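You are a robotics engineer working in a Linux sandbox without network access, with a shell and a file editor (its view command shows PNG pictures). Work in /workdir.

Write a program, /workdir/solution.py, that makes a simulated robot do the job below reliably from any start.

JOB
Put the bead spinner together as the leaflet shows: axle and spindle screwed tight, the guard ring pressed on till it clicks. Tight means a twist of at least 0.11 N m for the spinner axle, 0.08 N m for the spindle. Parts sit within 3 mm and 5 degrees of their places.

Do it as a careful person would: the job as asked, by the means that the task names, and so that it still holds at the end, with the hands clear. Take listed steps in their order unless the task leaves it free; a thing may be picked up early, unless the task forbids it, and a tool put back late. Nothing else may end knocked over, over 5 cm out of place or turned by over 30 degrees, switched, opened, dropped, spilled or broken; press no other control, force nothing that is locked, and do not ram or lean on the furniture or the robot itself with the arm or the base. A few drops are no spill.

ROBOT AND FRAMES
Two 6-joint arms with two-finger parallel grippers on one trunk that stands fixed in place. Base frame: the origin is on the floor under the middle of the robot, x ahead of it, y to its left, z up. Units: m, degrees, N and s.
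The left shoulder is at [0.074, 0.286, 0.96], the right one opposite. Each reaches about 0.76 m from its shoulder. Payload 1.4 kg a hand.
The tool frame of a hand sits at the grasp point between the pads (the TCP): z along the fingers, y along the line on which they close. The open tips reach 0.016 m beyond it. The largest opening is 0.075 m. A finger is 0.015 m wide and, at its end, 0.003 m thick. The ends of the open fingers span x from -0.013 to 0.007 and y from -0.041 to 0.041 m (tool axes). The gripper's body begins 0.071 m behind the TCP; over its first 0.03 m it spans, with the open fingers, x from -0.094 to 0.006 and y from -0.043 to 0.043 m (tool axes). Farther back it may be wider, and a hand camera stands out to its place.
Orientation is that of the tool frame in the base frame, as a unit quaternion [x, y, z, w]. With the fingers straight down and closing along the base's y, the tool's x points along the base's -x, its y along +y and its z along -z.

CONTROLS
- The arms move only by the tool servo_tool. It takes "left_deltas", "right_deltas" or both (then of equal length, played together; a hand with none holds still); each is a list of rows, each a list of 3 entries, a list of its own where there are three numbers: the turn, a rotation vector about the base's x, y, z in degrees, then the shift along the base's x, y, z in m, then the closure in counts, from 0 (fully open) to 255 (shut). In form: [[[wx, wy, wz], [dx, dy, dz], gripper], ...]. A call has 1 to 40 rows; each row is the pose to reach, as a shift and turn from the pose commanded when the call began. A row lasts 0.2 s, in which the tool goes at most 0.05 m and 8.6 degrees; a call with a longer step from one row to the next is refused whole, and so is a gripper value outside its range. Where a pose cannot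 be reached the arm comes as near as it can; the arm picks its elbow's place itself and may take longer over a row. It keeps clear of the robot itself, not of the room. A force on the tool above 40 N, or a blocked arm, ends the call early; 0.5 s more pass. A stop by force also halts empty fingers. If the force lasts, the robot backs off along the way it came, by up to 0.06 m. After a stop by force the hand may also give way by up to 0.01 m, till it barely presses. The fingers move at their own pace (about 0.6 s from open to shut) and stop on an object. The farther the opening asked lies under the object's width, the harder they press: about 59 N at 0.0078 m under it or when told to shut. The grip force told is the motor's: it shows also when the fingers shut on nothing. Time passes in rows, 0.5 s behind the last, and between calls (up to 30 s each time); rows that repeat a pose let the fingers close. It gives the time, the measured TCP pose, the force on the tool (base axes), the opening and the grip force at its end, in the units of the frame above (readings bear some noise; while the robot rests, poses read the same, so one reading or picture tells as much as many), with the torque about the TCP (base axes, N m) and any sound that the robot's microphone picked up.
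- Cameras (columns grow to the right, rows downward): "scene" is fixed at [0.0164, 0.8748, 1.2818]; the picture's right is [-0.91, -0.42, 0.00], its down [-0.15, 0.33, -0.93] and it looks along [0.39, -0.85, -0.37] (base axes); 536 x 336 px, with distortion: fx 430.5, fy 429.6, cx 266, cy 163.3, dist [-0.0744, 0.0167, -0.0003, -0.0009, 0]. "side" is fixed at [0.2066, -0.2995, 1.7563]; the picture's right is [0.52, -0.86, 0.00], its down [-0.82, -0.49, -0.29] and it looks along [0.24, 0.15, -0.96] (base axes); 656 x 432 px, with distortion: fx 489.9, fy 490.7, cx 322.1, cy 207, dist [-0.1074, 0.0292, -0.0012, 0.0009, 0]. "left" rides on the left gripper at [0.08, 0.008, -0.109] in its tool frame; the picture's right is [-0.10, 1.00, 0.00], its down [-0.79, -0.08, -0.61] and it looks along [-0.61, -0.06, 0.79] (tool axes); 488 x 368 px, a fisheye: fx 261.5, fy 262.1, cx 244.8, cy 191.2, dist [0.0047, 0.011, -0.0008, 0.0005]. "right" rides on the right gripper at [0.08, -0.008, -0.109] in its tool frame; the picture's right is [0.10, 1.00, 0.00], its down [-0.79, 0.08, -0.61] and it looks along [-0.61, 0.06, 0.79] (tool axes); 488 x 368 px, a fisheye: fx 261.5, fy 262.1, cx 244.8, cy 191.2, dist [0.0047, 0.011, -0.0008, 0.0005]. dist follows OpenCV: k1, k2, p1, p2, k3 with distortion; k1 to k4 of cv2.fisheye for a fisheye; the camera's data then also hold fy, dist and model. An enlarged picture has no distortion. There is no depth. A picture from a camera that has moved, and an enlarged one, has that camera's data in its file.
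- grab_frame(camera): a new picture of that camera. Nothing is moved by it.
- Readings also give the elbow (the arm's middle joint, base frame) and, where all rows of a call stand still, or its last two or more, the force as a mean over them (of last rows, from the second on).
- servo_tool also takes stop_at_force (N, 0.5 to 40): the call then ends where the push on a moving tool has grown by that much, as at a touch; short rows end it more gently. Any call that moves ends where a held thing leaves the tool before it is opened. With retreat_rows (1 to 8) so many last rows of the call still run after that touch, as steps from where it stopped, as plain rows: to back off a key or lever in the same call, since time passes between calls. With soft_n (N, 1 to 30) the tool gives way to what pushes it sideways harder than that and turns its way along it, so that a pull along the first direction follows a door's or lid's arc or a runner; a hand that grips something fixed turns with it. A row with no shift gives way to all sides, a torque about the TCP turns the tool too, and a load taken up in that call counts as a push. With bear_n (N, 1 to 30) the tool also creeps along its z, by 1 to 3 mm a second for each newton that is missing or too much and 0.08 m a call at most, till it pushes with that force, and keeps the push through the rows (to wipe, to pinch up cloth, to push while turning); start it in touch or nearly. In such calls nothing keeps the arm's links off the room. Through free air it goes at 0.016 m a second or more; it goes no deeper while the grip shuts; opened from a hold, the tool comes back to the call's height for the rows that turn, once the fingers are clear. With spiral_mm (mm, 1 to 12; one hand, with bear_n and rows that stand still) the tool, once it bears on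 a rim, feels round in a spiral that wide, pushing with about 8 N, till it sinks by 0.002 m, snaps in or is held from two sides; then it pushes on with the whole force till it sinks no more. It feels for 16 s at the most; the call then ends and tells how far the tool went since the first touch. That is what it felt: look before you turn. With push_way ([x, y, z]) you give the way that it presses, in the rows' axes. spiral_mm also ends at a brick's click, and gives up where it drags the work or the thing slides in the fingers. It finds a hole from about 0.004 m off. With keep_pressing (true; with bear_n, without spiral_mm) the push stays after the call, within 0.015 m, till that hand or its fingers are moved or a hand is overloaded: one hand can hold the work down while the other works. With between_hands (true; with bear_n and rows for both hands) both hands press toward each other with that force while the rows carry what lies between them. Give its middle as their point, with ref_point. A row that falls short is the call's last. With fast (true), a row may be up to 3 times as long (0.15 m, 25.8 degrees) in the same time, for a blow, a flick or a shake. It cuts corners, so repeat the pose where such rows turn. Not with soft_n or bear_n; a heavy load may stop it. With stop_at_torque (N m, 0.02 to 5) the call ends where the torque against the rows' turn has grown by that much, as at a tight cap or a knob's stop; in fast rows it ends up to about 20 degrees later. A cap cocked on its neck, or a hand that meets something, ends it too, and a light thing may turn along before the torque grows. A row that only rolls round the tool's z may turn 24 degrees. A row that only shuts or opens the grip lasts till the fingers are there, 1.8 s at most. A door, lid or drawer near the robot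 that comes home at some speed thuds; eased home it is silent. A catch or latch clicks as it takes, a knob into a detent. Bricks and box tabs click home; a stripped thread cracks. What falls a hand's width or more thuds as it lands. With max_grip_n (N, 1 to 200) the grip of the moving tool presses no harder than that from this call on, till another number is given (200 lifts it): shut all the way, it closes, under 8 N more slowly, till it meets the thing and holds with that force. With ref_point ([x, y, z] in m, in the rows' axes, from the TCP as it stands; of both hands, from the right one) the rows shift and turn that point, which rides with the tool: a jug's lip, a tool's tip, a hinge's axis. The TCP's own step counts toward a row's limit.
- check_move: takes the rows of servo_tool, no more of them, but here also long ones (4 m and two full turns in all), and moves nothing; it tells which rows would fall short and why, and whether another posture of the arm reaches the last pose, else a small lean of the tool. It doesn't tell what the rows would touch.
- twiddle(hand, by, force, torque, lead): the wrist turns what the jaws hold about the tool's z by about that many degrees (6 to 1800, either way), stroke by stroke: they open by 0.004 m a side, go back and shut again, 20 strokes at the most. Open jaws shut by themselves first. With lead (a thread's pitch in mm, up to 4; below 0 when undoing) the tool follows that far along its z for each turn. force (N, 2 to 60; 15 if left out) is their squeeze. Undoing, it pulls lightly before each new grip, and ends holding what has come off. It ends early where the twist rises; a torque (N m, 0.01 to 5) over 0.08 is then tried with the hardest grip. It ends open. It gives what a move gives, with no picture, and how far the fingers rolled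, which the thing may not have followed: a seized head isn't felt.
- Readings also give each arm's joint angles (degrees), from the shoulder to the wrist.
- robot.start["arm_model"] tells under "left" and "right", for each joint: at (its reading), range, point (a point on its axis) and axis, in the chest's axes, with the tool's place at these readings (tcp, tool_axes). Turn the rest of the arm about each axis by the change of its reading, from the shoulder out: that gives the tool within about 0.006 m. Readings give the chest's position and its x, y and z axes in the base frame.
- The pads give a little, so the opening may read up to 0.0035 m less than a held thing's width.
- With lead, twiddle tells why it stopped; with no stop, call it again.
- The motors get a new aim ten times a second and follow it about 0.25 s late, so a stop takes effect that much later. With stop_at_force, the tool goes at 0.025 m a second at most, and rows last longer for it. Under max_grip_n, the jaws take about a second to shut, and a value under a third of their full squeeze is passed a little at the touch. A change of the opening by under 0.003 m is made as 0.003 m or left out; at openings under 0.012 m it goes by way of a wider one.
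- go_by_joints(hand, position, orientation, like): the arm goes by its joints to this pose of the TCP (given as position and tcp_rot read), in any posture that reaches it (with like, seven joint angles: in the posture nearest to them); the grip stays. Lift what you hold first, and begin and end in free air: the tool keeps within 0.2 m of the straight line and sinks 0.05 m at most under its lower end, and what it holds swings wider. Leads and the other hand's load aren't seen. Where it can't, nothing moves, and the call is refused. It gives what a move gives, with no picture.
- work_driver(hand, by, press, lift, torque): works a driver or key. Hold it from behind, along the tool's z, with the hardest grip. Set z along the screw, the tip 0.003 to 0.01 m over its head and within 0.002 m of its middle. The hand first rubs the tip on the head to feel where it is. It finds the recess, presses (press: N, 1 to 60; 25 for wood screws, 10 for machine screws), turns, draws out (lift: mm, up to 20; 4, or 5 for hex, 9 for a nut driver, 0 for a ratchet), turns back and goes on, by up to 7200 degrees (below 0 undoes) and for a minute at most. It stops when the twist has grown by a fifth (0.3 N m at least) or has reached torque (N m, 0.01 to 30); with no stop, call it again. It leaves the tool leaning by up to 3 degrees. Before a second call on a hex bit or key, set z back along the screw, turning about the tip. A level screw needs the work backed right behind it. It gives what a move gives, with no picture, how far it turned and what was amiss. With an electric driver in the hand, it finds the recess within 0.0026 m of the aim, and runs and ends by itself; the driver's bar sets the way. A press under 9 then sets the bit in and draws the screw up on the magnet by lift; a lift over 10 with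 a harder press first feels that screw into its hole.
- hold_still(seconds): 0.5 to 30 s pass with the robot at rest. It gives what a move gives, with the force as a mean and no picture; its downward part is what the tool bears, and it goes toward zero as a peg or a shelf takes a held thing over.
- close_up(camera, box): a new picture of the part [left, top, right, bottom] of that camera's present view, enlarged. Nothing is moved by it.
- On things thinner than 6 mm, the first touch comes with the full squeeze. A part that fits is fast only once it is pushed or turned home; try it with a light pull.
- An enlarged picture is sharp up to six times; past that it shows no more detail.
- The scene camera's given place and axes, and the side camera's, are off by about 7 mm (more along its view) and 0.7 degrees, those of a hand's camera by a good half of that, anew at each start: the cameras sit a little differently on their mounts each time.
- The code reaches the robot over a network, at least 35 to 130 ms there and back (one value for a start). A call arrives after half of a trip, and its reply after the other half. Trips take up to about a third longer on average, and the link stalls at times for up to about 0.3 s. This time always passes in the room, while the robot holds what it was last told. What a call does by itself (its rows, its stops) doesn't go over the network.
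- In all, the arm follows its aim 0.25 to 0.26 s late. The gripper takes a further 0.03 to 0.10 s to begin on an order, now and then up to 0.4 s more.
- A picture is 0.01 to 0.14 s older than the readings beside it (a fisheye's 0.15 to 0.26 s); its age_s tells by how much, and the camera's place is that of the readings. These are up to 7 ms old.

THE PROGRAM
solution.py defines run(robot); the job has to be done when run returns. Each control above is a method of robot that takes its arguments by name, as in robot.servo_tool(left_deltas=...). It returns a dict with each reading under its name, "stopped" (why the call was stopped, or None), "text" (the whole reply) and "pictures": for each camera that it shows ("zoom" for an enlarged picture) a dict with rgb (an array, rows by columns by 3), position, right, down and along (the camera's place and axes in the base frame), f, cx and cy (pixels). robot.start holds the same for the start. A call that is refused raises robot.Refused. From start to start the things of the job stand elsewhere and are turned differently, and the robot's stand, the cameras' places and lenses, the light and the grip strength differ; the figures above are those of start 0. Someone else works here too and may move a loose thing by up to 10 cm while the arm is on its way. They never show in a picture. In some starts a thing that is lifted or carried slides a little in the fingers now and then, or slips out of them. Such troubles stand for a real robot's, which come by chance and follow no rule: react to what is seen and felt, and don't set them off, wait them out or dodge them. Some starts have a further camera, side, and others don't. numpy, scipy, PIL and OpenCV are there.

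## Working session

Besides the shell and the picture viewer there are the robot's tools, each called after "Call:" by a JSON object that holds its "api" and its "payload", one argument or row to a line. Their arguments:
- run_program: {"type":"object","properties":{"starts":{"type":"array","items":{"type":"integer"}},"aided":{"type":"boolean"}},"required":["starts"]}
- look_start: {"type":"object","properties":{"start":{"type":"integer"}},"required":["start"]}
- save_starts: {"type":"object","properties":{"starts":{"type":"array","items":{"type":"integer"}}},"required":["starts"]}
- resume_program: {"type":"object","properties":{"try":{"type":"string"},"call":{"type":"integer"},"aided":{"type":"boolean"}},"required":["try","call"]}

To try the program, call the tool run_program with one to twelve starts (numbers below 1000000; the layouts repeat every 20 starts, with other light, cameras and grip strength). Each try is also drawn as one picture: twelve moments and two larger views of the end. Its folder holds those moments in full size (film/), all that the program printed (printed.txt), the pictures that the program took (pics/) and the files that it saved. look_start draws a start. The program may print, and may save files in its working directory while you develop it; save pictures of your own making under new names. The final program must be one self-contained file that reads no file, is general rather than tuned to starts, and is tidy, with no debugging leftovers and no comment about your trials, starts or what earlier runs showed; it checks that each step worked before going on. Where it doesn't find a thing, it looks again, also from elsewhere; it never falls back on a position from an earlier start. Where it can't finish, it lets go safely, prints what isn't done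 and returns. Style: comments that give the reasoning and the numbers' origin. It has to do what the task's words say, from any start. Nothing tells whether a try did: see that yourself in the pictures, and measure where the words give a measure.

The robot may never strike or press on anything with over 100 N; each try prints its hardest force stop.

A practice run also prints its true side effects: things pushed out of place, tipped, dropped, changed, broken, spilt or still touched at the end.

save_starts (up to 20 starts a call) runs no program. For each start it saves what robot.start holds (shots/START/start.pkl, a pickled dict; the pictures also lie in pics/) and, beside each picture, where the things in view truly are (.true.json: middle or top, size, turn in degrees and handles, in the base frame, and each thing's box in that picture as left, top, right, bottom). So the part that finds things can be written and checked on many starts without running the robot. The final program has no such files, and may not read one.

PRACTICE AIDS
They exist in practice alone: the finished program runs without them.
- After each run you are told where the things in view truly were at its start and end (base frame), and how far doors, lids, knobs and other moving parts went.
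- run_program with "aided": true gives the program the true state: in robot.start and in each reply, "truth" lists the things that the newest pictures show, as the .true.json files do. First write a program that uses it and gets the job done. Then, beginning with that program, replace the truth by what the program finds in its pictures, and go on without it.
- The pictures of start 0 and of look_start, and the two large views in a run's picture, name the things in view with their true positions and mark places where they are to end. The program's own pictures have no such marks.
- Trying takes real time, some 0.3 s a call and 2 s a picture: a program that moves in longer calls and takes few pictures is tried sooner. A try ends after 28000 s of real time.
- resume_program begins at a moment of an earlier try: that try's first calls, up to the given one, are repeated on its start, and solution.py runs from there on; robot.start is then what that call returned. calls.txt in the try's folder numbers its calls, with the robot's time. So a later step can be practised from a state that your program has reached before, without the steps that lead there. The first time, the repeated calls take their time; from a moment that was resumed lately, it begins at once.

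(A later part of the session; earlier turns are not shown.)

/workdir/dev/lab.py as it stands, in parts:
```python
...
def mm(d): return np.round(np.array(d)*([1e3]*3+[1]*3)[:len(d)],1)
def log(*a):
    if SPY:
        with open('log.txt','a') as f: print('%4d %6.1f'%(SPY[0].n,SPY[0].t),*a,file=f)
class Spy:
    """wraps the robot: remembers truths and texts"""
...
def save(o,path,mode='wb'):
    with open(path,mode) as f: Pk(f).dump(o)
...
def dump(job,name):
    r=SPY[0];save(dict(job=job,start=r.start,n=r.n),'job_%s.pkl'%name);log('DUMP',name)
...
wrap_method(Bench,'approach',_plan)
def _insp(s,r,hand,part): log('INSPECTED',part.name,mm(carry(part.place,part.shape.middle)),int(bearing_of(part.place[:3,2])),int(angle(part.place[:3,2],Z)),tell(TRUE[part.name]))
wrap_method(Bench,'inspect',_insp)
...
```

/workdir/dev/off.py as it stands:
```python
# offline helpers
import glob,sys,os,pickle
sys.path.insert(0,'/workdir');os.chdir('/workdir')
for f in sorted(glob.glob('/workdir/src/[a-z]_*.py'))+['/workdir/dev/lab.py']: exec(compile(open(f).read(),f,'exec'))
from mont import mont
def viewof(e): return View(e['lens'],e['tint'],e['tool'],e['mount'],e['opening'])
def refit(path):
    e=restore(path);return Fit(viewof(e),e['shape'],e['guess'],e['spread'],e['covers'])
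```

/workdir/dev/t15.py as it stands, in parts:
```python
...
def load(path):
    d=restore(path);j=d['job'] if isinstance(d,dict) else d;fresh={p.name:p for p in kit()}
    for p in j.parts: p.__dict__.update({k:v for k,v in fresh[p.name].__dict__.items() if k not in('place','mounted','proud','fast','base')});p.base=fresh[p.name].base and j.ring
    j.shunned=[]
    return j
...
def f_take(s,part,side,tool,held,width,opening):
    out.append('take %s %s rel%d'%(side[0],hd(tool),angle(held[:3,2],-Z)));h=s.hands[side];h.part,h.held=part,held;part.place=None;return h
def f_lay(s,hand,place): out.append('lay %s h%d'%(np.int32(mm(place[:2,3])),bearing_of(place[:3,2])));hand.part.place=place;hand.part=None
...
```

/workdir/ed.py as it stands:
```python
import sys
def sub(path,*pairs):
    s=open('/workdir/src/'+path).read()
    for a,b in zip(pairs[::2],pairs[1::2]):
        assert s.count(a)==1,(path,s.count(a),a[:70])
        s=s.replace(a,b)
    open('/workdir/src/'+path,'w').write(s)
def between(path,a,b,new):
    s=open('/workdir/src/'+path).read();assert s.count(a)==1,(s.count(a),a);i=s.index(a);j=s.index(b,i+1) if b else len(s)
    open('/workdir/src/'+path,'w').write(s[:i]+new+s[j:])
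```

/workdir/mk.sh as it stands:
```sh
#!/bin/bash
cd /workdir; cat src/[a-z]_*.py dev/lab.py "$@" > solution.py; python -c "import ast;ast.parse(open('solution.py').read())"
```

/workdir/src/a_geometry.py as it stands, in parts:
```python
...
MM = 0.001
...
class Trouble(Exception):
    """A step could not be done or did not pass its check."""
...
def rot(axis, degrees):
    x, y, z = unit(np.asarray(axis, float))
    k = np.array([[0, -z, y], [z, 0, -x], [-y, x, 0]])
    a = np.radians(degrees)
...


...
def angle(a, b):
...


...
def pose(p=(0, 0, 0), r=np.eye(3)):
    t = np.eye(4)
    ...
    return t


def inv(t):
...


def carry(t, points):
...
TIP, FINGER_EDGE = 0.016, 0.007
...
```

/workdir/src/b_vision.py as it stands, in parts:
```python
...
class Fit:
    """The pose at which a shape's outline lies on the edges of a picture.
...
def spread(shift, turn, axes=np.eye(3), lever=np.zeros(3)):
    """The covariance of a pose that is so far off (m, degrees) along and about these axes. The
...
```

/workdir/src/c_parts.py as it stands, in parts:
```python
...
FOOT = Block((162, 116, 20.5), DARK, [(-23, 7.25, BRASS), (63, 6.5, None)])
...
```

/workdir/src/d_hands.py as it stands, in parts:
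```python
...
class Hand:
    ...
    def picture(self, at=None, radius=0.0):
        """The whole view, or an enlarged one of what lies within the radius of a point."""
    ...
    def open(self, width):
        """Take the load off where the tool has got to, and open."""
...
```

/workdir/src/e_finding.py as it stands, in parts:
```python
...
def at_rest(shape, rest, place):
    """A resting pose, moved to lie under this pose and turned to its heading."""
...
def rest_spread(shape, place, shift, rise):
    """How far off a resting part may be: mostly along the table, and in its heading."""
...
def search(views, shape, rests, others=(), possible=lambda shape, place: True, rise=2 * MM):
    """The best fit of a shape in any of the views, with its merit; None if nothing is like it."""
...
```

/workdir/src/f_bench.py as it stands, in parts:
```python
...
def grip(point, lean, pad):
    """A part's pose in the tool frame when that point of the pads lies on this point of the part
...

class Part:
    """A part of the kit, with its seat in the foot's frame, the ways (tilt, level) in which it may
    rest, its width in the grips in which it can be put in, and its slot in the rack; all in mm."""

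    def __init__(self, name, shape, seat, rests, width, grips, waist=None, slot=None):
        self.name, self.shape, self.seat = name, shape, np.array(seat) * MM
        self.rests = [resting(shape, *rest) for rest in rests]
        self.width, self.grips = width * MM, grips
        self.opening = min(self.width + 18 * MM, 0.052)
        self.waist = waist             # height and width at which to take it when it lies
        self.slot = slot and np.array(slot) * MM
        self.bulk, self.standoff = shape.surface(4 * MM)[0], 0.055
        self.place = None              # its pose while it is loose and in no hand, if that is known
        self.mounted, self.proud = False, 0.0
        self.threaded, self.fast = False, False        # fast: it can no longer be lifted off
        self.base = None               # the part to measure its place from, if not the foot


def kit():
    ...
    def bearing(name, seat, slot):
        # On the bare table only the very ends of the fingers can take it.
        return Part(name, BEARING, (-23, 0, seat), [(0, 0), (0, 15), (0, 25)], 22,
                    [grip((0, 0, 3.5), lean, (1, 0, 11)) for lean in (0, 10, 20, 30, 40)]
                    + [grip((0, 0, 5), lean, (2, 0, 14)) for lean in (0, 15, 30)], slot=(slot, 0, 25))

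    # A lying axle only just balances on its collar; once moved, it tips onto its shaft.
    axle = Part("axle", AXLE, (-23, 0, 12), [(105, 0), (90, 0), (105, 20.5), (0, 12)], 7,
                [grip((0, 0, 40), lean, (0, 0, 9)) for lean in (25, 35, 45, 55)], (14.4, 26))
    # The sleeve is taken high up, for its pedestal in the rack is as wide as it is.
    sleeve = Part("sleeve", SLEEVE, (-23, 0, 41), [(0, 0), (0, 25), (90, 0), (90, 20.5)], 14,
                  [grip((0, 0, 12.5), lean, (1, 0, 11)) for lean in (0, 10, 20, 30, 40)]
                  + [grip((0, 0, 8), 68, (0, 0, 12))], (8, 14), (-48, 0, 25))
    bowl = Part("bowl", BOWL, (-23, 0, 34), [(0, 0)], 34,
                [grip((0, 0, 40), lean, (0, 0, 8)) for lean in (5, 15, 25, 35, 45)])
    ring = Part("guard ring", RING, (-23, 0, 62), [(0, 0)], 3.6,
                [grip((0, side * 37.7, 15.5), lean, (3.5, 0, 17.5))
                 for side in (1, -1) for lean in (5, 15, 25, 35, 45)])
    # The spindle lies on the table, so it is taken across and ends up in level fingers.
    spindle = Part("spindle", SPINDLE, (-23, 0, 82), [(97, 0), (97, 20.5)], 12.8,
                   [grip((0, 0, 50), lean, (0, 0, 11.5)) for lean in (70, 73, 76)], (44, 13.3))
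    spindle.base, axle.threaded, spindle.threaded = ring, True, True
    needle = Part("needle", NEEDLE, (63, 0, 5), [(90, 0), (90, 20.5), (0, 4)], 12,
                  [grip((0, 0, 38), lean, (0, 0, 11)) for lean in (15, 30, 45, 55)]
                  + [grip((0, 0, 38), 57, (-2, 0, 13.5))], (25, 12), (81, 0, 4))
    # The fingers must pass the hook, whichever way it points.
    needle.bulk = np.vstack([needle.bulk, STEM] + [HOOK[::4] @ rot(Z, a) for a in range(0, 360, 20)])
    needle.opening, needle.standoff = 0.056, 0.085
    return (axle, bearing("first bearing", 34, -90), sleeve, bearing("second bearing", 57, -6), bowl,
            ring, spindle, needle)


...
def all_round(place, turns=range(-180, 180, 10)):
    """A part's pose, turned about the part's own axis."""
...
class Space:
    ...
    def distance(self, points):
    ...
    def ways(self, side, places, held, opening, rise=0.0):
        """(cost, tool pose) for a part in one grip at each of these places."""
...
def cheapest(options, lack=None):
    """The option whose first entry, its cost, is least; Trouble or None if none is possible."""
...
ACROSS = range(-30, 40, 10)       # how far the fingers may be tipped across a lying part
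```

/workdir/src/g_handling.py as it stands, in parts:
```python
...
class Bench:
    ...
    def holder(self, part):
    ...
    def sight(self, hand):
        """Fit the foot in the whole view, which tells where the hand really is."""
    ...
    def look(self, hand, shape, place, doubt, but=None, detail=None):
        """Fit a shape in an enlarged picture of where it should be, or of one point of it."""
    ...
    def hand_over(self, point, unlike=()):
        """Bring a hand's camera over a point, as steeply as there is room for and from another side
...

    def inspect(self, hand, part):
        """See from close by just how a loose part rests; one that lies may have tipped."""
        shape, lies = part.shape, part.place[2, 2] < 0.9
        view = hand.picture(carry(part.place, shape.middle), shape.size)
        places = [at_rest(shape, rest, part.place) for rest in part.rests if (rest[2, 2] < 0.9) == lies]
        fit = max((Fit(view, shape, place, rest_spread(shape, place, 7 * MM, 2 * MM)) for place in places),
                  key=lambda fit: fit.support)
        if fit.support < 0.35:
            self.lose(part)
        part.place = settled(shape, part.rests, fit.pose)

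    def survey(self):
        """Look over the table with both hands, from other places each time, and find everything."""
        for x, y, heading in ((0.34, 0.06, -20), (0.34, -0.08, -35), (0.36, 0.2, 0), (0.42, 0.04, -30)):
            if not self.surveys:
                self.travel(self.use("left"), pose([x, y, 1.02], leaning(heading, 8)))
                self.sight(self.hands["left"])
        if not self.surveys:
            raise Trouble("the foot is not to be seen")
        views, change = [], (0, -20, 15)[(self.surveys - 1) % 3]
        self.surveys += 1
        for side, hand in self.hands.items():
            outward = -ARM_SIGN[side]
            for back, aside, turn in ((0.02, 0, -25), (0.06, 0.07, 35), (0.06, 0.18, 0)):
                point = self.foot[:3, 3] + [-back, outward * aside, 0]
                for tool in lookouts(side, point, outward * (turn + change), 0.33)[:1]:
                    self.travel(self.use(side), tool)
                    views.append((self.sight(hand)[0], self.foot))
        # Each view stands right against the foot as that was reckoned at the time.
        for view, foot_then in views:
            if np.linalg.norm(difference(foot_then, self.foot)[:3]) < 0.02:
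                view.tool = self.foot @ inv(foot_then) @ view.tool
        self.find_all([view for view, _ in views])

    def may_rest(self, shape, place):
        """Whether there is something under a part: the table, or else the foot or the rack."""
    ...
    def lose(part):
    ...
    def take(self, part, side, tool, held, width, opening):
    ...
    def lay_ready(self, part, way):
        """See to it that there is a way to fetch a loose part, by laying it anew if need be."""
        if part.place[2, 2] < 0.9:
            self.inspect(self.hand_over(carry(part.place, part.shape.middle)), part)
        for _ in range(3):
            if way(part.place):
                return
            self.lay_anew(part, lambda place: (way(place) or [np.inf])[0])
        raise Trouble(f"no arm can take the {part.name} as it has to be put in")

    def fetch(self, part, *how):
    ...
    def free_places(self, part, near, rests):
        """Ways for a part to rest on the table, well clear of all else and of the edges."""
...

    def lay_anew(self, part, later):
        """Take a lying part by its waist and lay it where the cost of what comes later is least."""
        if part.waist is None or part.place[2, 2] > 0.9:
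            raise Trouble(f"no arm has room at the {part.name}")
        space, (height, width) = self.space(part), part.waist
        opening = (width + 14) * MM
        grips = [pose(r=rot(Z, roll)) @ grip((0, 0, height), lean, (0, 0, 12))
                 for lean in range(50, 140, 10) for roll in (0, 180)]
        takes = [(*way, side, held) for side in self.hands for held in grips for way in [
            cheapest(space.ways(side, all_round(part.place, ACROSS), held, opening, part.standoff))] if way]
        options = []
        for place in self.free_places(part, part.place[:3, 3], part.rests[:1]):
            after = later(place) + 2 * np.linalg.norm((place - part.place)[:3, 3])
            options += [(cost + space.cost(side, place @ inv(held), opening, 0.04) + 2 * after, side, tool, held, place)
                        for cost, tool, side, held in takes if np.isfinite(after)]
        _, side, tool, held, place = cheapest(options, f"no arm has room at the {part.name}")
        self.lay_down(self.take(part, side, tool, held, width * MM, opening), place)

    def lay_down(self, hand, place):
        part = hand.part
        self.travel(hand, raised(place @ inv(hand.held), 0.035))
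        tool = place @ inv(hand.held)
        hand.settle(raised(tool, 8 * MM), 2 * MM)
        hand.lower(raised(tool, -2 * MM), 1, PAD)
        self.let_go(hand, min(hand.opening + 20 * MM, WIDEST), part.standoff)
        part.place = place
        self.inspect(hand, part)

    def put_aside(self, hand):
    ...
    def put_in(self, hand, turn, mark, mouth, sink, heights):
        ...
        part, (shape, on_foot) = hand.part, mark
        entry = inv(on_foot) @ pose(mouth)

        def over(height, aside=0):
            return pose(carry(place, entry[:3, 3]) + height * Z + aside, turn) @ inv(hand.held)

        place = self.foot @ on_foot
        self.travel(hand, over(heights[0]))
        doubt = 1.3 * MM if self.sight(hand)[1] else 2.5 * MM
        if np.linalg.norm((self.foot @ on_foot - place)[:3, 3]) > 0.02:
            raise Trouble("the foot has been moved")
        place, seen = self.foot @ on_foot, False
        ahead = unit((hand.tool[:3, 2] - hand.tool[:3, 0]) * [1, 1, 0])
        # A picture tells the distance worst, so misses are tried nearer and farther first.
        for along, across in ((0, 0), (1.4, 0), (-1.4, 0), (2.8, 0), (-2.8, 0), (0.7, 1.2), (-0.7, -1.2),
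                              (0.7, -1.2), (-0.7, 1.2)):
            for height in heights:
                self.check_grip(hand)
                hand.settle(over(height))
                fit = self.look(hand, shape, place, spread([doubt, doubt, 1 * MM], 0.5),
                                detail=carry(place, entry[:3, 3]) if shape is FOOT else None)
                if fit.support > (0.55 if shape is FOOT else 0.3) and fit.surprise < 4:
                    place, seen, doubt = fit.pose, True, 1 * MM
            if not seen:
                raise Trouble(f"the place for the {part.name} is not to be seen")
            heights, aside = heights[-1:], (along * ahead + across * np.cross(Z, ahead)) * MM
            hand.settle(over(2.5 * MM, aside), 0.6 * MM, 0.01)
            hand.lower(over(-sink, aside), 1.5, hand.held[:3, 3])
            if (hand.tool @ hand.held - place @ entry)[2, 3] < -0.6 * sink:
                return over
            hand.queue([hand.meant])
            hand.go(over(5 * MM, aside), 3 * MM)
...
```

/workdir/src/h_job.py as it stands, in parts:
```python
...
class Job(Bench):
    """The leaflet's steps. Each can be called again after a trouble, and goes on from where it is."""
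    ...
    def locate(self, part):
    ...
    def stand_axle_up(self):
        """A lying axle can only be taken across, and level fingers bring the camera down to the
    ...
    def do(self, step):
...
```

View /workdir/v/a.png

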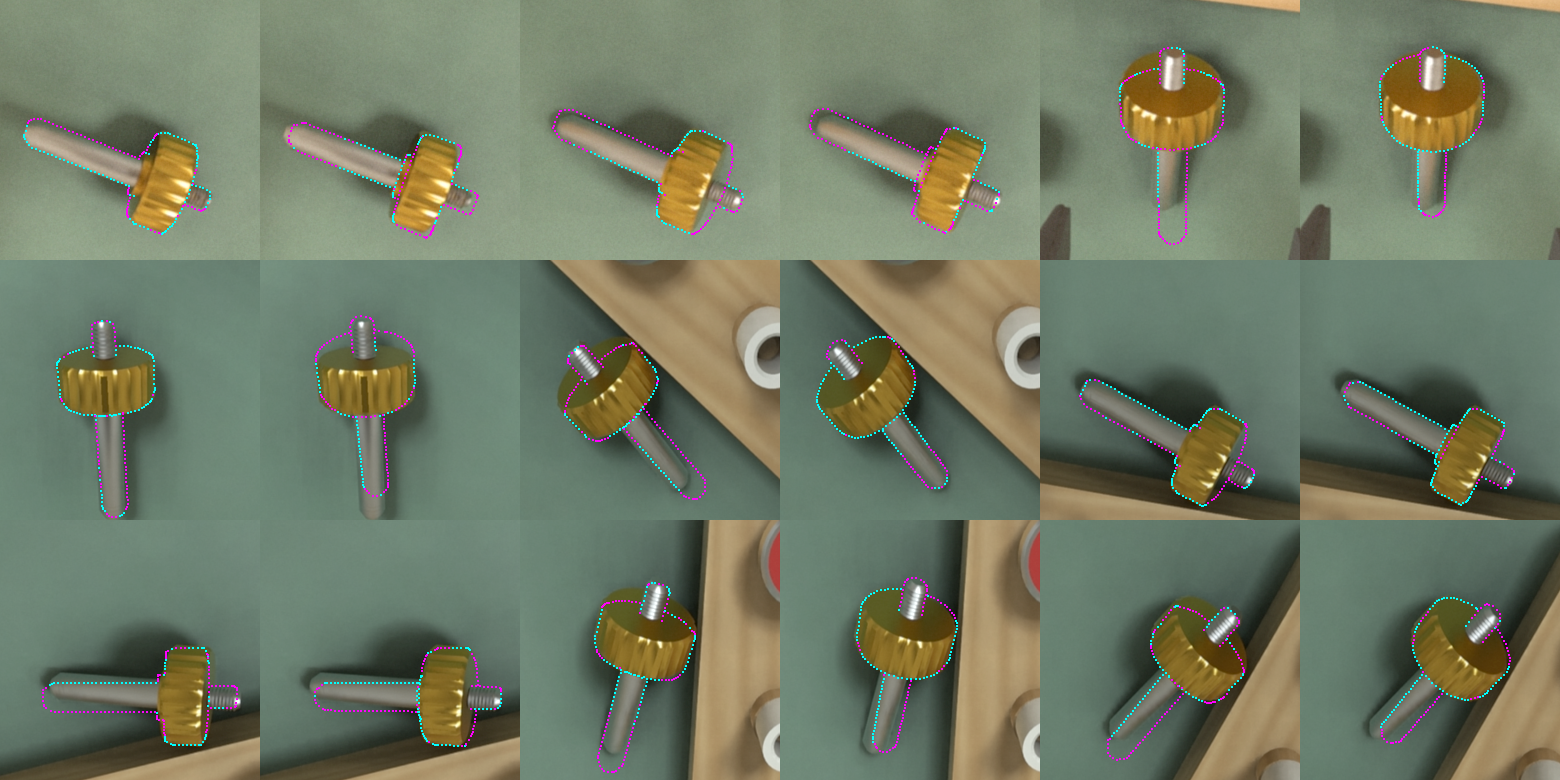

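```bash
cd /workdir && cat > dev/st.py <<'EOF'
import glob,re,sys,collections,numpy as np
D=collections.defaultdict(list)
for f in sum([glob.glob('/workdir/runs/%s*/log.txt'%a) for a in sys.argv[1:]],[]):
    step=0
    for l in open(f):
        m=re.search(r'STEP (\d)',l)
        if m: step=m.group(1)
        m=re.search(r'o(\d+) [lr] (\w+) ([\d.]+)/(\d+) s([\d.]+)',l)
        if m and m.group(2)!='sight': D[step,m.group(2)].append((float(m.group(3)),float(m.group(5)),f.split('/')[-2]+':'+m.group(1)))
for k in sorted(D):
    v=sorted(D[k]);s=sorted(D[k],key=lambda x:-x[1])
    print(k,len(v),'med %.2f'%v[len(v)//2][0],'low',[(x[0],x[2][1:].replace('_start','s')) for x in v[:3]],'surprise',[x[1] for x in s[:4]])
EOF
python dev/st.py 047 049_start4 049_start5 049_start11
```

```text
('1', 'AXLE') 168 med 0.72 low [(0.31, '49s4:016'), (0.32, '49s4:015'), (0.47, '49s11:010')] surprise [2.7, 2.5, 2.3, 2.2]
('1', 'FOOT') 41 med 0.96 low [(0.78, '47s12:024'), (0.78, '47s12:022'), (0.79, '47s12:026')] surprise [3.5, 2.7, 2.4, 2.3]
('2', 'BEARING') 55 med 0.72 low [(0.59, '49s5:034'), (0.6, '49s11:041'), (0.63, '49s5:035')] surprise [2.3, 2.2, 1.7, 1.4]
('2', 'Stack') 19 med 0.56 low [(0.44, '47s3:042'), (0.46, '49s11:047'), (0.47, '47s6:040')] surprise [1.9, 1.6, 1.3, 1.3]
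('3', 'SLEEVE') 57 med 0.95 low [(0.74, '47s12:051'), (0.77, '47s12:053'), (0.77, '47s4:045')] surprise [2.6, 1.5, 1.5, 1.4]
('3', 'Stack') 21 med 0.66 low [(0.6, '47s1:048'), (0.61, '47s6:050'), (0.62, '49s11:055')] surprise [1.7, 1.6, 1.4, 1.3]
('4', 'BEARING') 55 med 0.76 low [(0.58, '49s5:058'), (0.62, '49s5:059'), (0.65, '47s3:063')] surprise [1.9, 1.5, 1.4, 1.1]
('4', 'Stack') 19 med 0.63 low [(0.53, '49s11:067'), (0.57, '49s4:070'), (0.57, '49s4:068')] surprise [1.6, 1.5, 1.3, 1.1]
('5', 'SPINDLE') 22 med 0.90 low [(0.87, '47s4:072'), (0.89, '47s4:080'), (0.89, '49s11:071')] surprise [2.6, 2.4, 2.1, 2.0]
('6', 'BOWL') 40 med 0.87 low [(0.8, '47s12:068'), (0.8, '49s4:075'), (0.81, '47s3:070')] surprise [2.7, 2.4, 2.2, 2.1]
('6', 'Stack') 8 med 0.69 low [(0.62, '47s3:074'), (0.65, '47s6:072'), (0.66, '49s11:077')] surprise [3.5, 3.1, 2.4, 2.4]
('7', 'BOWL') 16 med 0.94 low [(0.77, '47s12:082'), (0.85, '49s4:090'), (0.87, '47s6:082')] surprise [2.4, 2.2, 2.2, 2.1]
('7', 'RING') 72 med 0.91 low [(0.8, '47s6:075'), (0.83, '47s6:076'), (0.83, '47s2:089')] surprise [2.5, 2.2, 2.0, 1.9]
('8', 'RING') 60 med 0.88 low [(0.65, '47s3:095'), (0.65, '47s3:099'), (0.65, '47s1:097')] surprise [4.4, 4.2, 4.2, 3.9]
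('8', 'SPINDLE') 102 med 0.95 low [(0.84, '47s2:110'), (0.84, '49s5:093'), (0.86, '47s3:098')] surprise [4.2, 3.5, 3.0, 3.0]
('9', 'FOOT') 22 med 0.86 low [(0.76, '49s11:127'), (0.76, '47s3:126'), (0.81, '47s2:116')] surprise [4.4, 3.8, 3.4, 3.4]
('9', 'NEEDLE') 128 med 0.97 low [(0.69, '47s6:120'), (0.71, '49s5:123'), (0.72, '47s6:118')] surprise [3.0, 2.9, 2.6, 2.6]
```

```bash
cd /workdir && cp -r src src_old3 && cat > /tmp/e1.py <<'EOF'
exec(open('/workdir/ed.py').read())
sub('g_handling.py',
'''        doubt = 1.3 * MM if self.sight(hand)[1] else 2.5 * MM
''','''        # In level fingers the camera loses sight of the foot, and the arm sags in another way.
        doubt = spread(1.3 * MM, 0.5) if self.sight(hand)[1] else spread(4 * MM, 1.2)
''',
'''                fit = self.look(hand, shape, place, spread([doubt, doubt, 1 * MM], 0.5),
                                detail=carry(place, entry[:3, 3]) if shape is FOOT else None)
                if fit.support > (0.55 if shape is FOOT else 0.3) and fit.surprise < 4:
                    place, seen, doubt = fit.pose, True, 1 * MM
''','''                fit = self.look(hand, shape, place, doubt,
                                detail=carry(place, entry[:3, 3]) if shape is FOOT else None)
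                if fit.support > (0.55 if shape is FOOT else 0.38) + 0.2 * (fit.surprise > 4):
                    place, seen, doubt = fit.pose, True, spread(1 * MM, 0.5)
''')
between('g_handling.py','    def inspect(self, hand, part):','    def survey(self):',
'''    def inspect(self, part, hand=None):
        """See from close by just how a loose part rests. One that lies may have tipped, which hardly
        shows from square to its axis, so a close call gets a look from another side."""
        shape, lies, tools, scores = part.shape, part.place[2, 2] < 0.9, [], 0
        rests = [rest for rest in part.rests
                 if (rest[2, 2] < 0.9) == lies and self.may_rest(shape, at_rest(shape, rest, part.place))]
        while rests and len(tools) < 3:
            middle = carry(part.place, shape.middle)
            hand = hand if hand and not tools else self.hand_over(middle, tools)
            tools.append(hand.meant)
            view = hand.picture(middle, shape.size)
            fits = [Fit(view, shape, place, rest_spread(shape, place, 7 * MM, 2 * MM))
                    for rest in rests for place in [at_rest(shape, rest, part.place)]]
            scores = scores + np.array([fit.support for fit in fits])
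            best = scores.argmax()
            if scores[best] < 0.33 * len(tools):
                break
            part.place = at_rest(shape, rests[best], fits[best].pose)
            if np.sum(scores > scores[best] - 0.15) == 1 or len(tools) == 3:
                return
        self.lose(part)

''')
sub('g_handling.py',
'''            self.inspect(self.hand_over(carry(part.place, part.shape.middle)), part)
''','''            self.inspect(part)
''',
'''        self.inspect(hand, part)
''','''        self.inspect(part, hand)
''')
between('g_handling.py','    def lay_anew(self, part, later):','    def lay_down(self, hand, place):',
'''    def lay_anew(self, part, later):
        """Take a lying part and lay it where the cost of what comes later is least. Where it lies
        close to something, its other holds are tried, and then all with the fingers less open."""
        space, places = self.space(part), self.free_places(part, part.place[:3, 3], part.rests[:1])
        afters = [later(place) + 2 * np.linalg.norm((place - part.place)[:3, 3]) for place in places]
        for spare, (width, grips) in itertools.product((14, 6), part.holds if part.place[2, 2] < 0.9 else ()):
            opening = (width + spare) * MM
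            takes = [(*way, side, held) for side in self.hands for held in grips for way in [
                cheapest(space.ways(side, all_round(part.place, ACROSS), held, opening, part.standoff))] if way]
            best = cheapest([(cost + space.cost(side, place @ inv(held), opening, 0.04) + 2 * after, side, tool, held, place)
                             for place, after in zip(places, afters) if np.isfinite(after)
                             for cost, tool, side, held in takes])
            if best:
                return self.lay_down(self.take(part, *best[1:4], width * MM, opening), best[4])
        raise Trouble(f"no arm has room at the {part.name}")

''')
sub('f_bench.py',
'''class Part:''','''def across(height, width):
    """A hold on a lying part, as its width and grips: across it at this height, leaning either way."""
    return width, [pose(r=rot(Z, roll)) @ grip((0, 0, height), lean, (0, 0, 12))
                   for lean in range(50, 140, 10) for roll in (0, 180)]


def endwise(height, width, over):
    """A hold on a lying part that needs no room beside it: the tips pinch the two faces that lie about
    this height, so far over its axis."""
    return width, [inv(pose(np.array([-over, 0, height]) * MM, np.c_[way * Y, way * Z, X]) @ pose(-TIP * Z))
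                   for way in (1, -1)]


class Part:''',
'''grips, waist=None, slot=None):''','''grips, holds=(), slot=None):''',
'''        self.waist = waist             # height and width at which to take it when it lies
''','''        self.holds = holds             # how to take it when it lies and has to be laid anew
''',
'''for lean in (25, 35, 45, 55)], (14.4, 26))''','''for lean in (25, 35, 45, 55)],
                [across(14.4, 26), across(30, 7.7), endwise(14.2, 12, 6.5)])''',
'''68, (0, 0, 12))], (8, 14), (-48, 0, 25))''','''68, (0, 0, 12))], [across(8, 14), endwise(8, 16, -2)], (-48, 0, 25))''',
'''for lean in (70, 73, 76)], (44, 13.3))''','''for lean in (70, 73, 76)],
                   [across(44, 13.3), across(12, 24), across(58, 12.4)])''',
'''(-2, 0, 13.5))], (25, 12), (81, 0, 4))''','''(-2, 0, 13.5))], [across(25, 12)], (81, 0, 4))''')
EOF
python /tmp/e1.py && sed -i 's/def _insp(s,r,hand,part):/def _insp(s,r,part,hand=None):/' dev/lab.py && sed -n 1,172p src/a_geometry.py
```

```text
import functools
import itertools

import cv2
import numpy as np
from scipy.ndimage import distance_transform_edt
from scipy.spatial import cKDTree
from scipy.spatial.transform import Rotation

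MM = 0.001
TABLE = 0.74                      # height of the table top
X, Y, Z = np.eye(3)


class Trouble(Exception):
    """A step could not be done or did not pass its check."""


# ---------------------------------------------------------------- poses

def unit(v):
    return v / (np.linalg.norm(v, axis=-1, keepdims=True) + 1e-12)


def ramp(x, low, high):
    return np.clip((x - low) / (high - low), 0, 1)


def wrap(degrees):
    return (degrees + 180) % 360 - 180


def rot(axis, degrees):
    x, y, z = unit(np.asarray(axis, float))
    k = np.array([[0, -z, y], [z, 0, -x], [-y, x, 0]])
    a = np.radians(degrees)
    return np.eye(3) + np.sin(a) * k + (1 - np.cos(a)) * k @ k


def rot_by(vector):
    """The turn of a rotation vector in degrees."""
    return rot(vector, np.linalg.norm(vector))


def turn_of(r):
    """The rotation vector, in degrees, of a turn."""
    return Rotation.from_matrix(r).as_rotvec(degrees=True)


def swing(a, b):
    """The least turn that takes direction a to direction b."""
    axis = np.cross(a, b)
    return rot(axis + 1e-9 * X, np.degrees(np.arctan2(np.linalg.norm(axis), np.dot(a, b))))


def angle(a, b):
    return np.degrees(np.arccos(np.clip(unit(a) @ unit(b), -1, 1)))


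def bearing_of(v):
    return np.degrees(np.arctan2(v[1], v[0]))


def pose(p=(0, 0, 0), r=np.eye(3)):
    t = np.eye(4)
    t[:3, :3], t[:3, 3] = r, p
    return t


def inv(t):
    return pose(-t[:3, :3].T @ t[:3, 3], t[:3, :3].T)


def carry(t, points):
    return np.asarray(points) @ t[:3, :3].T + t[:3, 3]


def shifted(t, by):
    return pose(t[:3, 3] + by, t[:3, :3])


def raised(t, height):
    return shifted(t, height * Z)


def turned(t, r, about):
    return pose(about + r @ (t[:3, 3] - about), r @ t[:3, :3])


def difference(a, b):
    """Shift (m) and turn (degrees) from pose a to pose b."""
    return np.r_[b[:3, 3] - a[:3, 3], turn_of(b[:3, :3] @ a[:3, :3].T)]


def moved(t, d):
    return pose(t[:3, 3] + d[:3], rot_by(d[3:]) @ t[:3, :3])


def leaning(heading, lean):
    """Tool axes with the closing line level. The fingers lean from straight down toward the
    heading; the camera is behind them and gets lower as the lean grows."""
    return rot(Z, heading) @ rot(Y, -lean) @ np.diag([-1.0, 1.0, -1.0])


# ---------------------------------------------------------------- the arms

# Link lengths and joint ranges as robot.start["arm_model"] gives them, without its fixed joint.
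ARM_BASE = {"left": np.array([0.06, 0.3, 0.96]), "right": np.array([0.06, -0.3, 0.96])}
ARM_SIGN = {"left": -1, "right": 1}
SHOULDER, UPPER_ARM, FOREARM, WRIST_LINK = 0.02, 0.264, np.array([0.245, 0, 0.06]), 0.074
WRIST_TO_TCP = np.array([0.044, 0, 0.1663])
# The elbow's own range begins at 2; near there the arm is straight and cannot be steered.
JOINT_RANGE = np.array([[-148, 173], [-88, 118], [20, 175], [-88, 88], [2, 178], [-118, 118]])


def joints_for(side, t):
    """Joint angles for a tool pose, or None where it is beyond the arm's length."""
    s, r = ARM_SIGN[side], t[:3, :3]
    wrist = t[:3, 3] - r @ WRIST_TO_TCP - ARM_BASE[side]
    yaw = bearing_of(wrist)
    r = rot(Z, -yaw) @ r
    across = np.degrees(np.arcsin(np.clip(r[1, 2], -1, 1)))
    pitch = np.arctan2(-r[0, 2], -r[2, 2])
    roll = bearing_of((rot(Y, np.degrees(pitch)) @ rot(X, across) @ leaning(0, 0)).T @ r[:, 0])
    out = np.hypot(*wrist[:2]) - SHOULDER + WRIST_LINK * np.sin(pitch)
    up = wrist[2] + WRIST_LINK * np.cos(pitch)
    span, fore = np.hypot(out, up), np.linalg.norm(FOREARM)
    if not 0.1 < span < UPPER_ARM + fore:
        return None
    shoulder = np.degrees(np.arctan2(out, up) - np.arccos(
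        (UPPER_ARM ** 2 + span ** 2 - fore ** 2) / (2 * UPPER_ARM * span)))
    elbow = np.degrees(np.arctan2(FOREARM[2], FOREARM[0]) + np.arccos(
        (span ** 2 - UPPER_ARM ** 2 - fore ** 2) / (2 * UPPER_ARM * fore)))
    return np.array([s * yaw, shoulder, elbow, np.degrees(pitch) + 180 - shoulder - elbow,
                     90 - s * across, s * roll])


def chain(side, q):
    """The tool pose at these joint angles, and the places of elbow and the two wrist joints."""
    s = ARM_SIGN[side]
    yaw, pitch = rot(Z, s * q[0]), rot(Y, q[1] + q[2] + q[3] - 180)
    links = np.cumsum([SHOULDER * X + rot(Y, q[1]) @ (UPPER_ARM * Z),
                       rot(Y, q[1] + q[2] - 90) @ FOREARM, pitch @ (-WRIST_LINK * Z)], axis=0)
    links = links @ yaw.T + ARM_BASE[side]
    r = yaw @ pitch @ rot(X, s * (90 - q[4])) @ leaning(0, 0) @ rot(Z, s * q[5])
    return pose(links[2] + r @ WRIST_TO_TCP, r), links


def joint_room(side, t):
    """Degrees left to the nearest joint limit at a tool pose; below 0 it is out of reach."""
    q = joints_for(side, t)
    return -90.0 if q is None else min((q - JOINT_RANGE[:, 0]).min(), (JOINT_RANGE[:, 1] - q).min())


# The finger plate in the tool frame: one edge is straight along z, the other sweeps back
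# toward the gripper's body. Its back thickens from the thin end to the root.
TIP, FINGER_EDGE = 0.016, 0.007
FINGER_Z = np.array([-0.062, -0.048, -0.040, -0.022, TIP])
FINGER_SWEEP = np.array([-0.097, -0.097, -0.065, -0.040, -0.006])
FINGER_BACK = np.array([0.030, 0.024, 0.020, 0.011, 0.003])
WIDEST = 0.075
PAD = np.array([0, 0, 0.01])                  # where the pads mostly touch
CORNER = np.array([0.007, 0, 0.0153])         # the lowest point of leaning fingers


def in_gripper(p, opening, margin):
    """Whether points (tool frame) lie in the fingers or the body, grown by the margin."""
    x, y, z = p[..., 0], np.abs(p[..., 1]) - opening / 2, p[..., 2]
    finger = ((z < TIP + margin) & (x < FINGER_EDGE + margin) & (y > -margin)
              & (x > np.interp(z - margin, FINGER_Z, FINGER_SWEEP))
              & (y < np.interp(z, FINGER_Z, FINGER_BACK) + margin))
    return np.where(z > FINGER_Z[0], finger, (x < FINGER_EDGE + margin) & (y < 0.04))
```

```bash
cd /workdir && cat > dev/t24.py <<'EOF'
exec(open('/workdir/dev/t15.py').read().split("if __name__")[0])
which=sys.argv[1];rng=np.random.default_rng(int(sys.argv[2]));N=int(sys.argv[3])
paths=sorted(glob.glob('runs/04[79]_start*/job_1.pkl'))
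for n in range(N):
    path=paths[rng.integers(len(paths))];j=load(path);out=[];t0=time.time()
    part=getattr(j,which);sp=j.space(part);old=carry(part.place,part.shape.middle)
    if which=='spindle':
        for p in j.parts[:6]: p.mounted=True
        sp=j.space(part)
    while True:
        a=rng.uniform(0,360);h=rng.uniform(0,360);d=rng.uniform(.05,.1);last=None
        for s in np.arange(0,d,0.001):
            pl=pose((old+s*rot(Z,a)@X)*[1,1,0],rot(Z,h))@part.rests[0]
            if sp.distance(carry(pl,part.bulk))<2*MM: break
            last=pl
        if last is not None and carry(last,part.bulk)[:,0].min()>j.front and (s<d-0.002 or rng.random()<0.3): break
    part.place=last;gap=sp.distance(carry(last,part.bulk))
    try:
        if which=='axle': j.stand_axle_up()
        else: j.fetch(part)
    except Trouble as e: out.append('!!!! '+str(e));save(j,'/tmp/bad_%s_%s_%d.pkl'%(which,sys.argv[2],n))
    print(n,path[5:-10],np.int32(mm(carry(last,part.shape.middle)))[:2],int(h),'gap %.0f'%(gap*1e3),' | '.join(out),round(time.time()-t0),flush=True)
EOF
sed -i "s/out.append('take %s %s rel%d'%(side\[0\],hd(tool),angle(held\[:3,2\],-Z)))/out.append('take %s %s rel%d w%d\/%d'%(side[0],hd(tool),angle(held[:3,2],-Z),width*1e3,opening*1e3))/" dev/t15.py
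export OMP_NUM_THREADS=1; (timeout 560 python dev/t24.py axle 1 40 > /tmp/a1.txt 2>&1 &  timeout 560 python dev/t24.py spindle 1 40 > /tmp/s1.txt 2>&1; wait); cut -c1-190 /tmp/a1.txt /tmp/s1.txt
```

```text
0 047_start6 [ 305 -227] 51 gap 2 take r 51/19 rel85 w7/25 | put 2/60 tilt25 1
1 049_start10 [352 -11] 94 gap 2 take l -85/5 rel99 w26/40 | lay [352 -46] h-149 | take l -149/19 rel85 w7/25 | put -26/60 tilt25 6
2 047_start1 [386 -61] 194 gap 2 take r 14/5 rel99 w26/40 | lay [408 -38] h134 | take r 134/19 rel85 w7/25 | put -25/60 tilt25 6
3 047_start3 [ 307 -249] 220 gap 2 take r -45/33 rel90 w12/26 | lay [ 304 -173] h-14 | take r -14/19 rel85 w7/25 | put -25/60 tilt25 5
4 047_start6 [ 286 -227] 306 gap 2 take r -53/15 rel119 w26/40 | lay [ 276 -225] h104 | take r 104/19 rel85 w7/25 | put 2/60 tilt25 5
5 047_start1 [394  37] 302 gap 3 take r -57/19 rel85 w7/25 | put -25/60 tilt25 1
6 049_start4 [ 505 -415] 68 gap 6 take r 68/19 rel85 w7/25 | put -19/60 tilt25 1
7 049_start10 [381 -53] 307 gap 2 take r 41/33 rel90 w12/26 | lay [352 -46] h-149 | take l -149/19 rel85 w7/25 | put -26/60 tilt25 4
8 049_start8 [ 496 -273] 300 gap 30 take r -59/15 rel119 w26/40 | lay [ 396 -302] h59 | take r 59/19 rel85 w7/25 | put -1/60 tilt25 3
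9 049_start8 [ 446 -286] 289 gap 30 take r 109/5 rel109 w26/40 | lay [ 410 -173] h-89 | take r -89/19 rel85 w7/25 | put -1/60 tilt25 4
10 047_start1 [426 -23] 152 gap 2 take r 152/25 rel79 w7/25 | put 19/54 tilt25 2
11 047_start6 [ 342 -214] 242 gap 2 take r 62/15 rel89 w26/40 | lay [ 303 -222] h119 | take r 119/19 rel85 w7/25 | put 2/60 tilt25 6
12 049_start9 [ 423 -137] 299 gap 3 take r -60/19 rel85 w7/25 | put 75/60 tilt25 2
13 049_start5 [ 444 -227] 59 gap 2 take r 59/19 rel85 w7/25 | put -14/60 tilt25 2
14 049_start5 [ 412 -229] 64 gap 3 take r 64/19 rel85 w7/25 | put -14/60 tilt25 2
15 047_start3 [ 364 -165] 94 gap 14 take r 94/19 rel85 w7/25 | put -25/60 tilt25 2
16 047_start4 [ 441 -285] 261 gap 2 take r -107/10 rel99 w26/40 | lay [ 470 -273] h-89 | take r -89/19 rel85 w7/25 | put -18/60 tilt25 6
17 049_start11 [294 -48] 123 gap 2 take r 123/19 rel85 w7/25 | put 7/60 tilt25 2
18 049_start8 [ 570 -212] 87 gap 30 take r 84/17 rel119 w26/40 | lay [ 423 -305] h74 | take r 74/19 rel85 w7/25 | put -1/60 tilt25 4
19 047_start2 [ 327 -259] 274 gap 3 take r -85/5 rel99 w26/40 | lay [ 304 -306] h14 | take r 14/19 rel85 w7/25 | put 1/60 tilt25 6
20 049_start5 [ 400 -166] 151 gap 2 take r -28/5 rel99 w26/40 | lay [ 436 -225] h104 | take r 104/19 rel85 w7/25 | put -14/60 tilt25 5
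21 047_start12 [ 428 -164] 161 gap 6 take r 67/33 rel90 w12/26 | lay [ 410 -286] h89 | take r 89/19 rel85 w7/25 | put -18/60 tilt25 4
22 047_start1 [388  35] 113 gap 3 take l -66/5 rel99 w26/40 | lay [408  18] h-134 | take l -134/19 rel85 w7/25 | put -25/60 tilt25 6
23 047_start2 [ 253 -271] 27 gap 24 take r 27/5 rel99 w26/40 | lay [ 244 -293] h-14 | take r -14/19 rel85 w7/25 | put 1/60 tilt25 6
24 047_start3 [ 376 -183] 102 gap 2 take r 8/33 rel90 w12/26 | lay [ 343 -202] h119 | take r 119/19 rel85 w7/25 | put -25/60 tilt25 5
25 047_start12 [ 384 -181] 75 gap 14 take r 75/5 rel109 w26/40 | lay [ 387 -206] h-29 | take r -29/19 rel85 w7/25 | put -18/60 tilt25 6
26 049_start5 [ 440 -231] 226 gap 3 take r 36/10 rel99 w26/40 | lay [ 436 -225] h104 | take r 104/19 rel85 w7/25 | put -14/60 tilt25 5
27 047_start3 [ 304 -243] 190 gap 2 take r 56/33 rel90 w12/26 | lay [ 336 -205] h104 | take r 104/19 rel85 w7/25 | put -25/60 tilt25 4
28 049_start10 [361 -10] 242 gap 10 take l -117/19 rel85 w7/25 | put -26/60 tilt25 1
29 047_start1 [429 -10] 55 gap 3 take l -113/10 rel99 w26/40 | lay [408 -38] h134 | take r 134/19 rel85 w7/25 | put -25/60 tilt25 4
30 049_start4 [ 472 -382] 99 gap 30 take r 99/19 rel85 w7/25 | put -19/60 tilt25 1
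31 047_start12 [ 493 -176] 69 gap 3 take r 69/5 rel109 w26/40 | lay [ 470 -306] h89 | take r 89/19 rel85 w7/25 | put -18/60 tilt25 4
32 047_start3 [ 365 -188] 343 gap 3 take r -16/5 rel109 w26/40 | lay [ 336 -205] h104 | take r 104/19 rel85 w7/25 | put -25/60 tilt25 4
33 047_start6 [ 287 -227] 304 gap 2 take r 124/5 rel99 w26/40 | lay [ 276 -225] h104 | take r 104/19 rel85 w7/25 | put 2/60 tilt25 4
34 049_start8 [ 506 -173] 95 gap 3 take r 95/5 rel99 w26/40 | lay [ 470 -306] h89 | take r 89/19 rel85 w7/25 | put -1/60 tilt25 3
35 047_start1 [430  24] 266 gap 2 take r 0/33 rel90 w12/26 | lay [408  18] h-134 | take l -134/19 rel85 w7/25 | put -25/60 tilt25 4
36 047_start1 [423   6] 154 gap 2 take r 154/25 rel79 w7/25 | put 19/54 tilt25 2
37 049_start11 [308  27] 138 gap 17 take r 138/5 rel109 w26/40 | lay [271 -18] h44 | take l 44/25 rel79 w7/25 | put -37/54 tilt25 8
38 047_start2 [ 284 -245] 166 gap 3 take r 72/33 rel90 w12/26 | lay [ 276 -145] h104 | take r 104/19 rel85 w7/25 | put 1/60 tilt25 5
39 047_start2 [ 316 -244] 7 gap 3 take r 104/24 rel90 w12/26 | lay [ 264 -293] h-14 | take r -14/19 rel85 w7/25 | put 1/60 tilt25 4
0 047_start6 [ 454 -403] 51 gap 2 !!!! no arm has room at the spindle 3
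1 049_start10 [ 292 -213] 100 gap 3 take r 100/21 rel75 w12/30 1
2 047_start12 [478 -60] 260 gap 3 take r 80/7 rel89 w13/27 | lay [455 -45] h134 | take r 134/21 rel75 w12/30 2
3 049_start9 [398  10] 349 gap 2 take r -10/23 rel119 w13/27 | lay [352  49] h59 | take l 59/21 rel75 w12/30 2
4 047_start3 [ 439 -365] 190 gap 30 take r 10/3 rel99 w13/27 | lay [ 355 -394] h-134 | take r -134/21 rel75 w12/30 3
5 047_start12 [405 -77] 53 gap 3 take l 53/21 rel75 w12/30 0
6 047_start1 [ 384 -154] 68 gap 2 take r 68/3 rel99 w13/27 | lay [ 379 -154] h104 | take r 104/21 rel75 w12/30 3
7 049_start4 [ 432 -353] 315 gap 30 take r -52/10 rel99 w13/27 | lay [ 419 -305] h-104 | take r -104/21 rel75 w12/30 2
8 049_start9 [371 -29] 259 gap 2 take r 79/3 rel99 w13/27 | lay [395 -25] h134 | take r 134/21 rel75 w12/30 3
9 047_start1 [ 431 -103] 54 gap 2 take l -116/12 rel89 w13/27 | lay [395 -85] h134 | take r 134/21 rel75 w12/30 3
10 047_start4 [ 405 -249] 299 gap 2 take r -55/16 rel109 w24/30 | lay [ 419 -174] h104 | take r 104/21 rel75 w12/30 4
11 049_start8 [395  -2] 64 gap 30 take l 64/21 rel75 w12/30 1
12 049_start11 [ 338 -144] 227 gap 2 take r 47/7 rel89 w13/27 | lay [ 307 -150] h119 | take r 119/21 rel75 w12/30 5
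13 047_start3 [ 371 -338] 92 gap 2 take r -87/3 rel99 w13/27 | lay [ 355 -394] h-134 | take r -134/21 rel75 w12/30 3
14 049_start8 [468  34] 248 gap 2 take l -104/10 rel99 w13/27 | lay [447 110] h-119 | take l -119/21 rel75 w12/30 3
15 047_start3 [ 422 -355] 175 gap 30 take r -4/3 rel99 w13/27 | lay [ 355 -394] h-134 | take r -134/21 rel75 w12/30 3
16 049_start8 [461 118] 347 gap 17 take l -12/23 rel119 w13/27 | lay [412 149] h59 | take l 59/21 rel75 w12/30 2
17 049_start10 [ 334 -216] 44 gap 3 take r 44/3 rel99 w13/27 | lay [ 319 -214] h104 | take r 104/21 rel75 w12/30 3
18 049_start4 [ 482 -286] 177 gap 20 take r -2/3 rel99 w13/27 | lay [ 419 -305] h-104 | take r -104/21 rel75 w12/30 2
19 047_start2 [283 -67] 6 gap 2 take l -173/3 rel99 w13/27 | lay [279 -94] h104 | take r 104/21 rel75 w12/30 5
20 047_start6 [ 420 -334] 305 gap 2 take r -54/13 rel109 w13/27 | lay [ 299 -214] h104 | take r 104/21 rel75 w12/30 4
21 049_start9 [393 -36] 226 gap 2 take r 46/7 rel89 w13/27 | lay [400 -17] h149 | take r 149/21 rel75 w12/30 4
22 049_start9 [396  -9] 160 gap 3 take r 160/21 rel75 w12/30 1
23 049_start5 [ 409 -176] 55 gap 26 take r 55/3 rel99 w13/27 | lay [ 399 -214] h104 | take r 104/21 rel75 w12/30 3
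24 049_start4 [ 394 -278] 69 gap 2 take r 69/3 rel99 w13/27 | lay [ 419 -285] h-104 | take r -104/21 rel75 w12/30 3
25 049_start4 [ 452 -287] 42 gap 6 take r 42/13 rel109 w13/27 | lay [ 430 -355] h89 | take r 89/21 rel75 w12/30 3
26 049_start8 [415 125] 95 gap 30 take l 95/21 rel75 w12/30 0
27 049_start11 [ 287 -163] 234 gap 2 take r 54/3 rel99 w13/27 | lay [ 307 -150] h119 | take r 119/21 rel75 w12/30 4
28 047_start6 [ 361 -378] 318 gap 30 take r -41/13 rel109 w13/27 | lay [ 279 -345] h-104 | take r -104/21 rel75 w12/30 3
29 047_start1 [420 -59] 333 gap 3 take r 153/3 rel99 w13/27 | lay [395 -65] h134 | take r 134/21 rel75 w12/30 4
30 049_start9 [396  -1] 167 gap 3 take r 167/24 rel72 w12/30 0
31 047_start12 [413 -65] 283 gap 3 take r 103/3 rel99 w13/27 | lay [435 -45] h134 | take r 134/21 rel75 w12/30 4
32 047_start1 [ 350 -136] 58 gap 28 take r 58/3 rel99 w13/27 | lay [ 379 -154] h104 | take r 104/21 rel75 w12/30 4
33 049_start4 [ 474 -316] 164 gap 30 take r -15/3 rel99 w13/27 | lay [ 419 -305] h-104 | take r -104/21 rel75 w12/30 3
34 049_start10 [316 -59] 49 gap 30 take l 49/21 rel75 w12/30 1
35 047_start4 [ 444 -283] 24 gap 7 take r 24/3 rel99 w24/38 | lay [ 419 -305] h-104 | take r -104/21 rel75 w12/30 3
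36 049_start5 [ 374 -220] 64 gap 2 take r 64/21 rel75 w12/30 1
37 049_start10 [ 302 -213] 100 gap 3 take r 100/21 rel75 w12/30 1
38 047_start3 [ 353 -335] 62 gap 2 take r -117/3 rel99 w13/27 | lay [ 347 -349] h-119 | take r -119/21 rel75 w12/30 3
39 049_start10 [ 322 -229] 332 gap 3 take r -27/13 rel109 w24/38 | lay [ 310 -215] h89 | take r 89/21 rel75 w12/30 3
```

```bash
cd /workdir && cat > dev/z6.py <<'EOF'
def run(robot):
    job=Job(Spy(robot));job.do(job.survey);dump(job,'1');axle=job.axle;all_holds=axle.holds;done=[]
    k=(2,2,1)[int(abs(robot.start['left_position'][1])*1e4)%3]
    def step():
        if not done and not job.holder(axle):
            job.locate(axle);job.inspect(axle);log('FORCED',k);axle.holds=[all_holds[k]]
            try: job.lay_anew(axle,lambda place:0 if angle(place[:3,2]*[1,1,0],Y)<20 else 1);done.append(1)
            finally: axle.holds=all_holds
        hand=job.holder(axle)
        if angle(hand.held[:3,2],-Z)>65 if hand else job.locate(axle)[2,2]<0.9: job.stand_axle_up()
    print(job.do(step));dump(job,'end')
EOF
./mk.sh dev/z6.py
```

```text
(no output)
```

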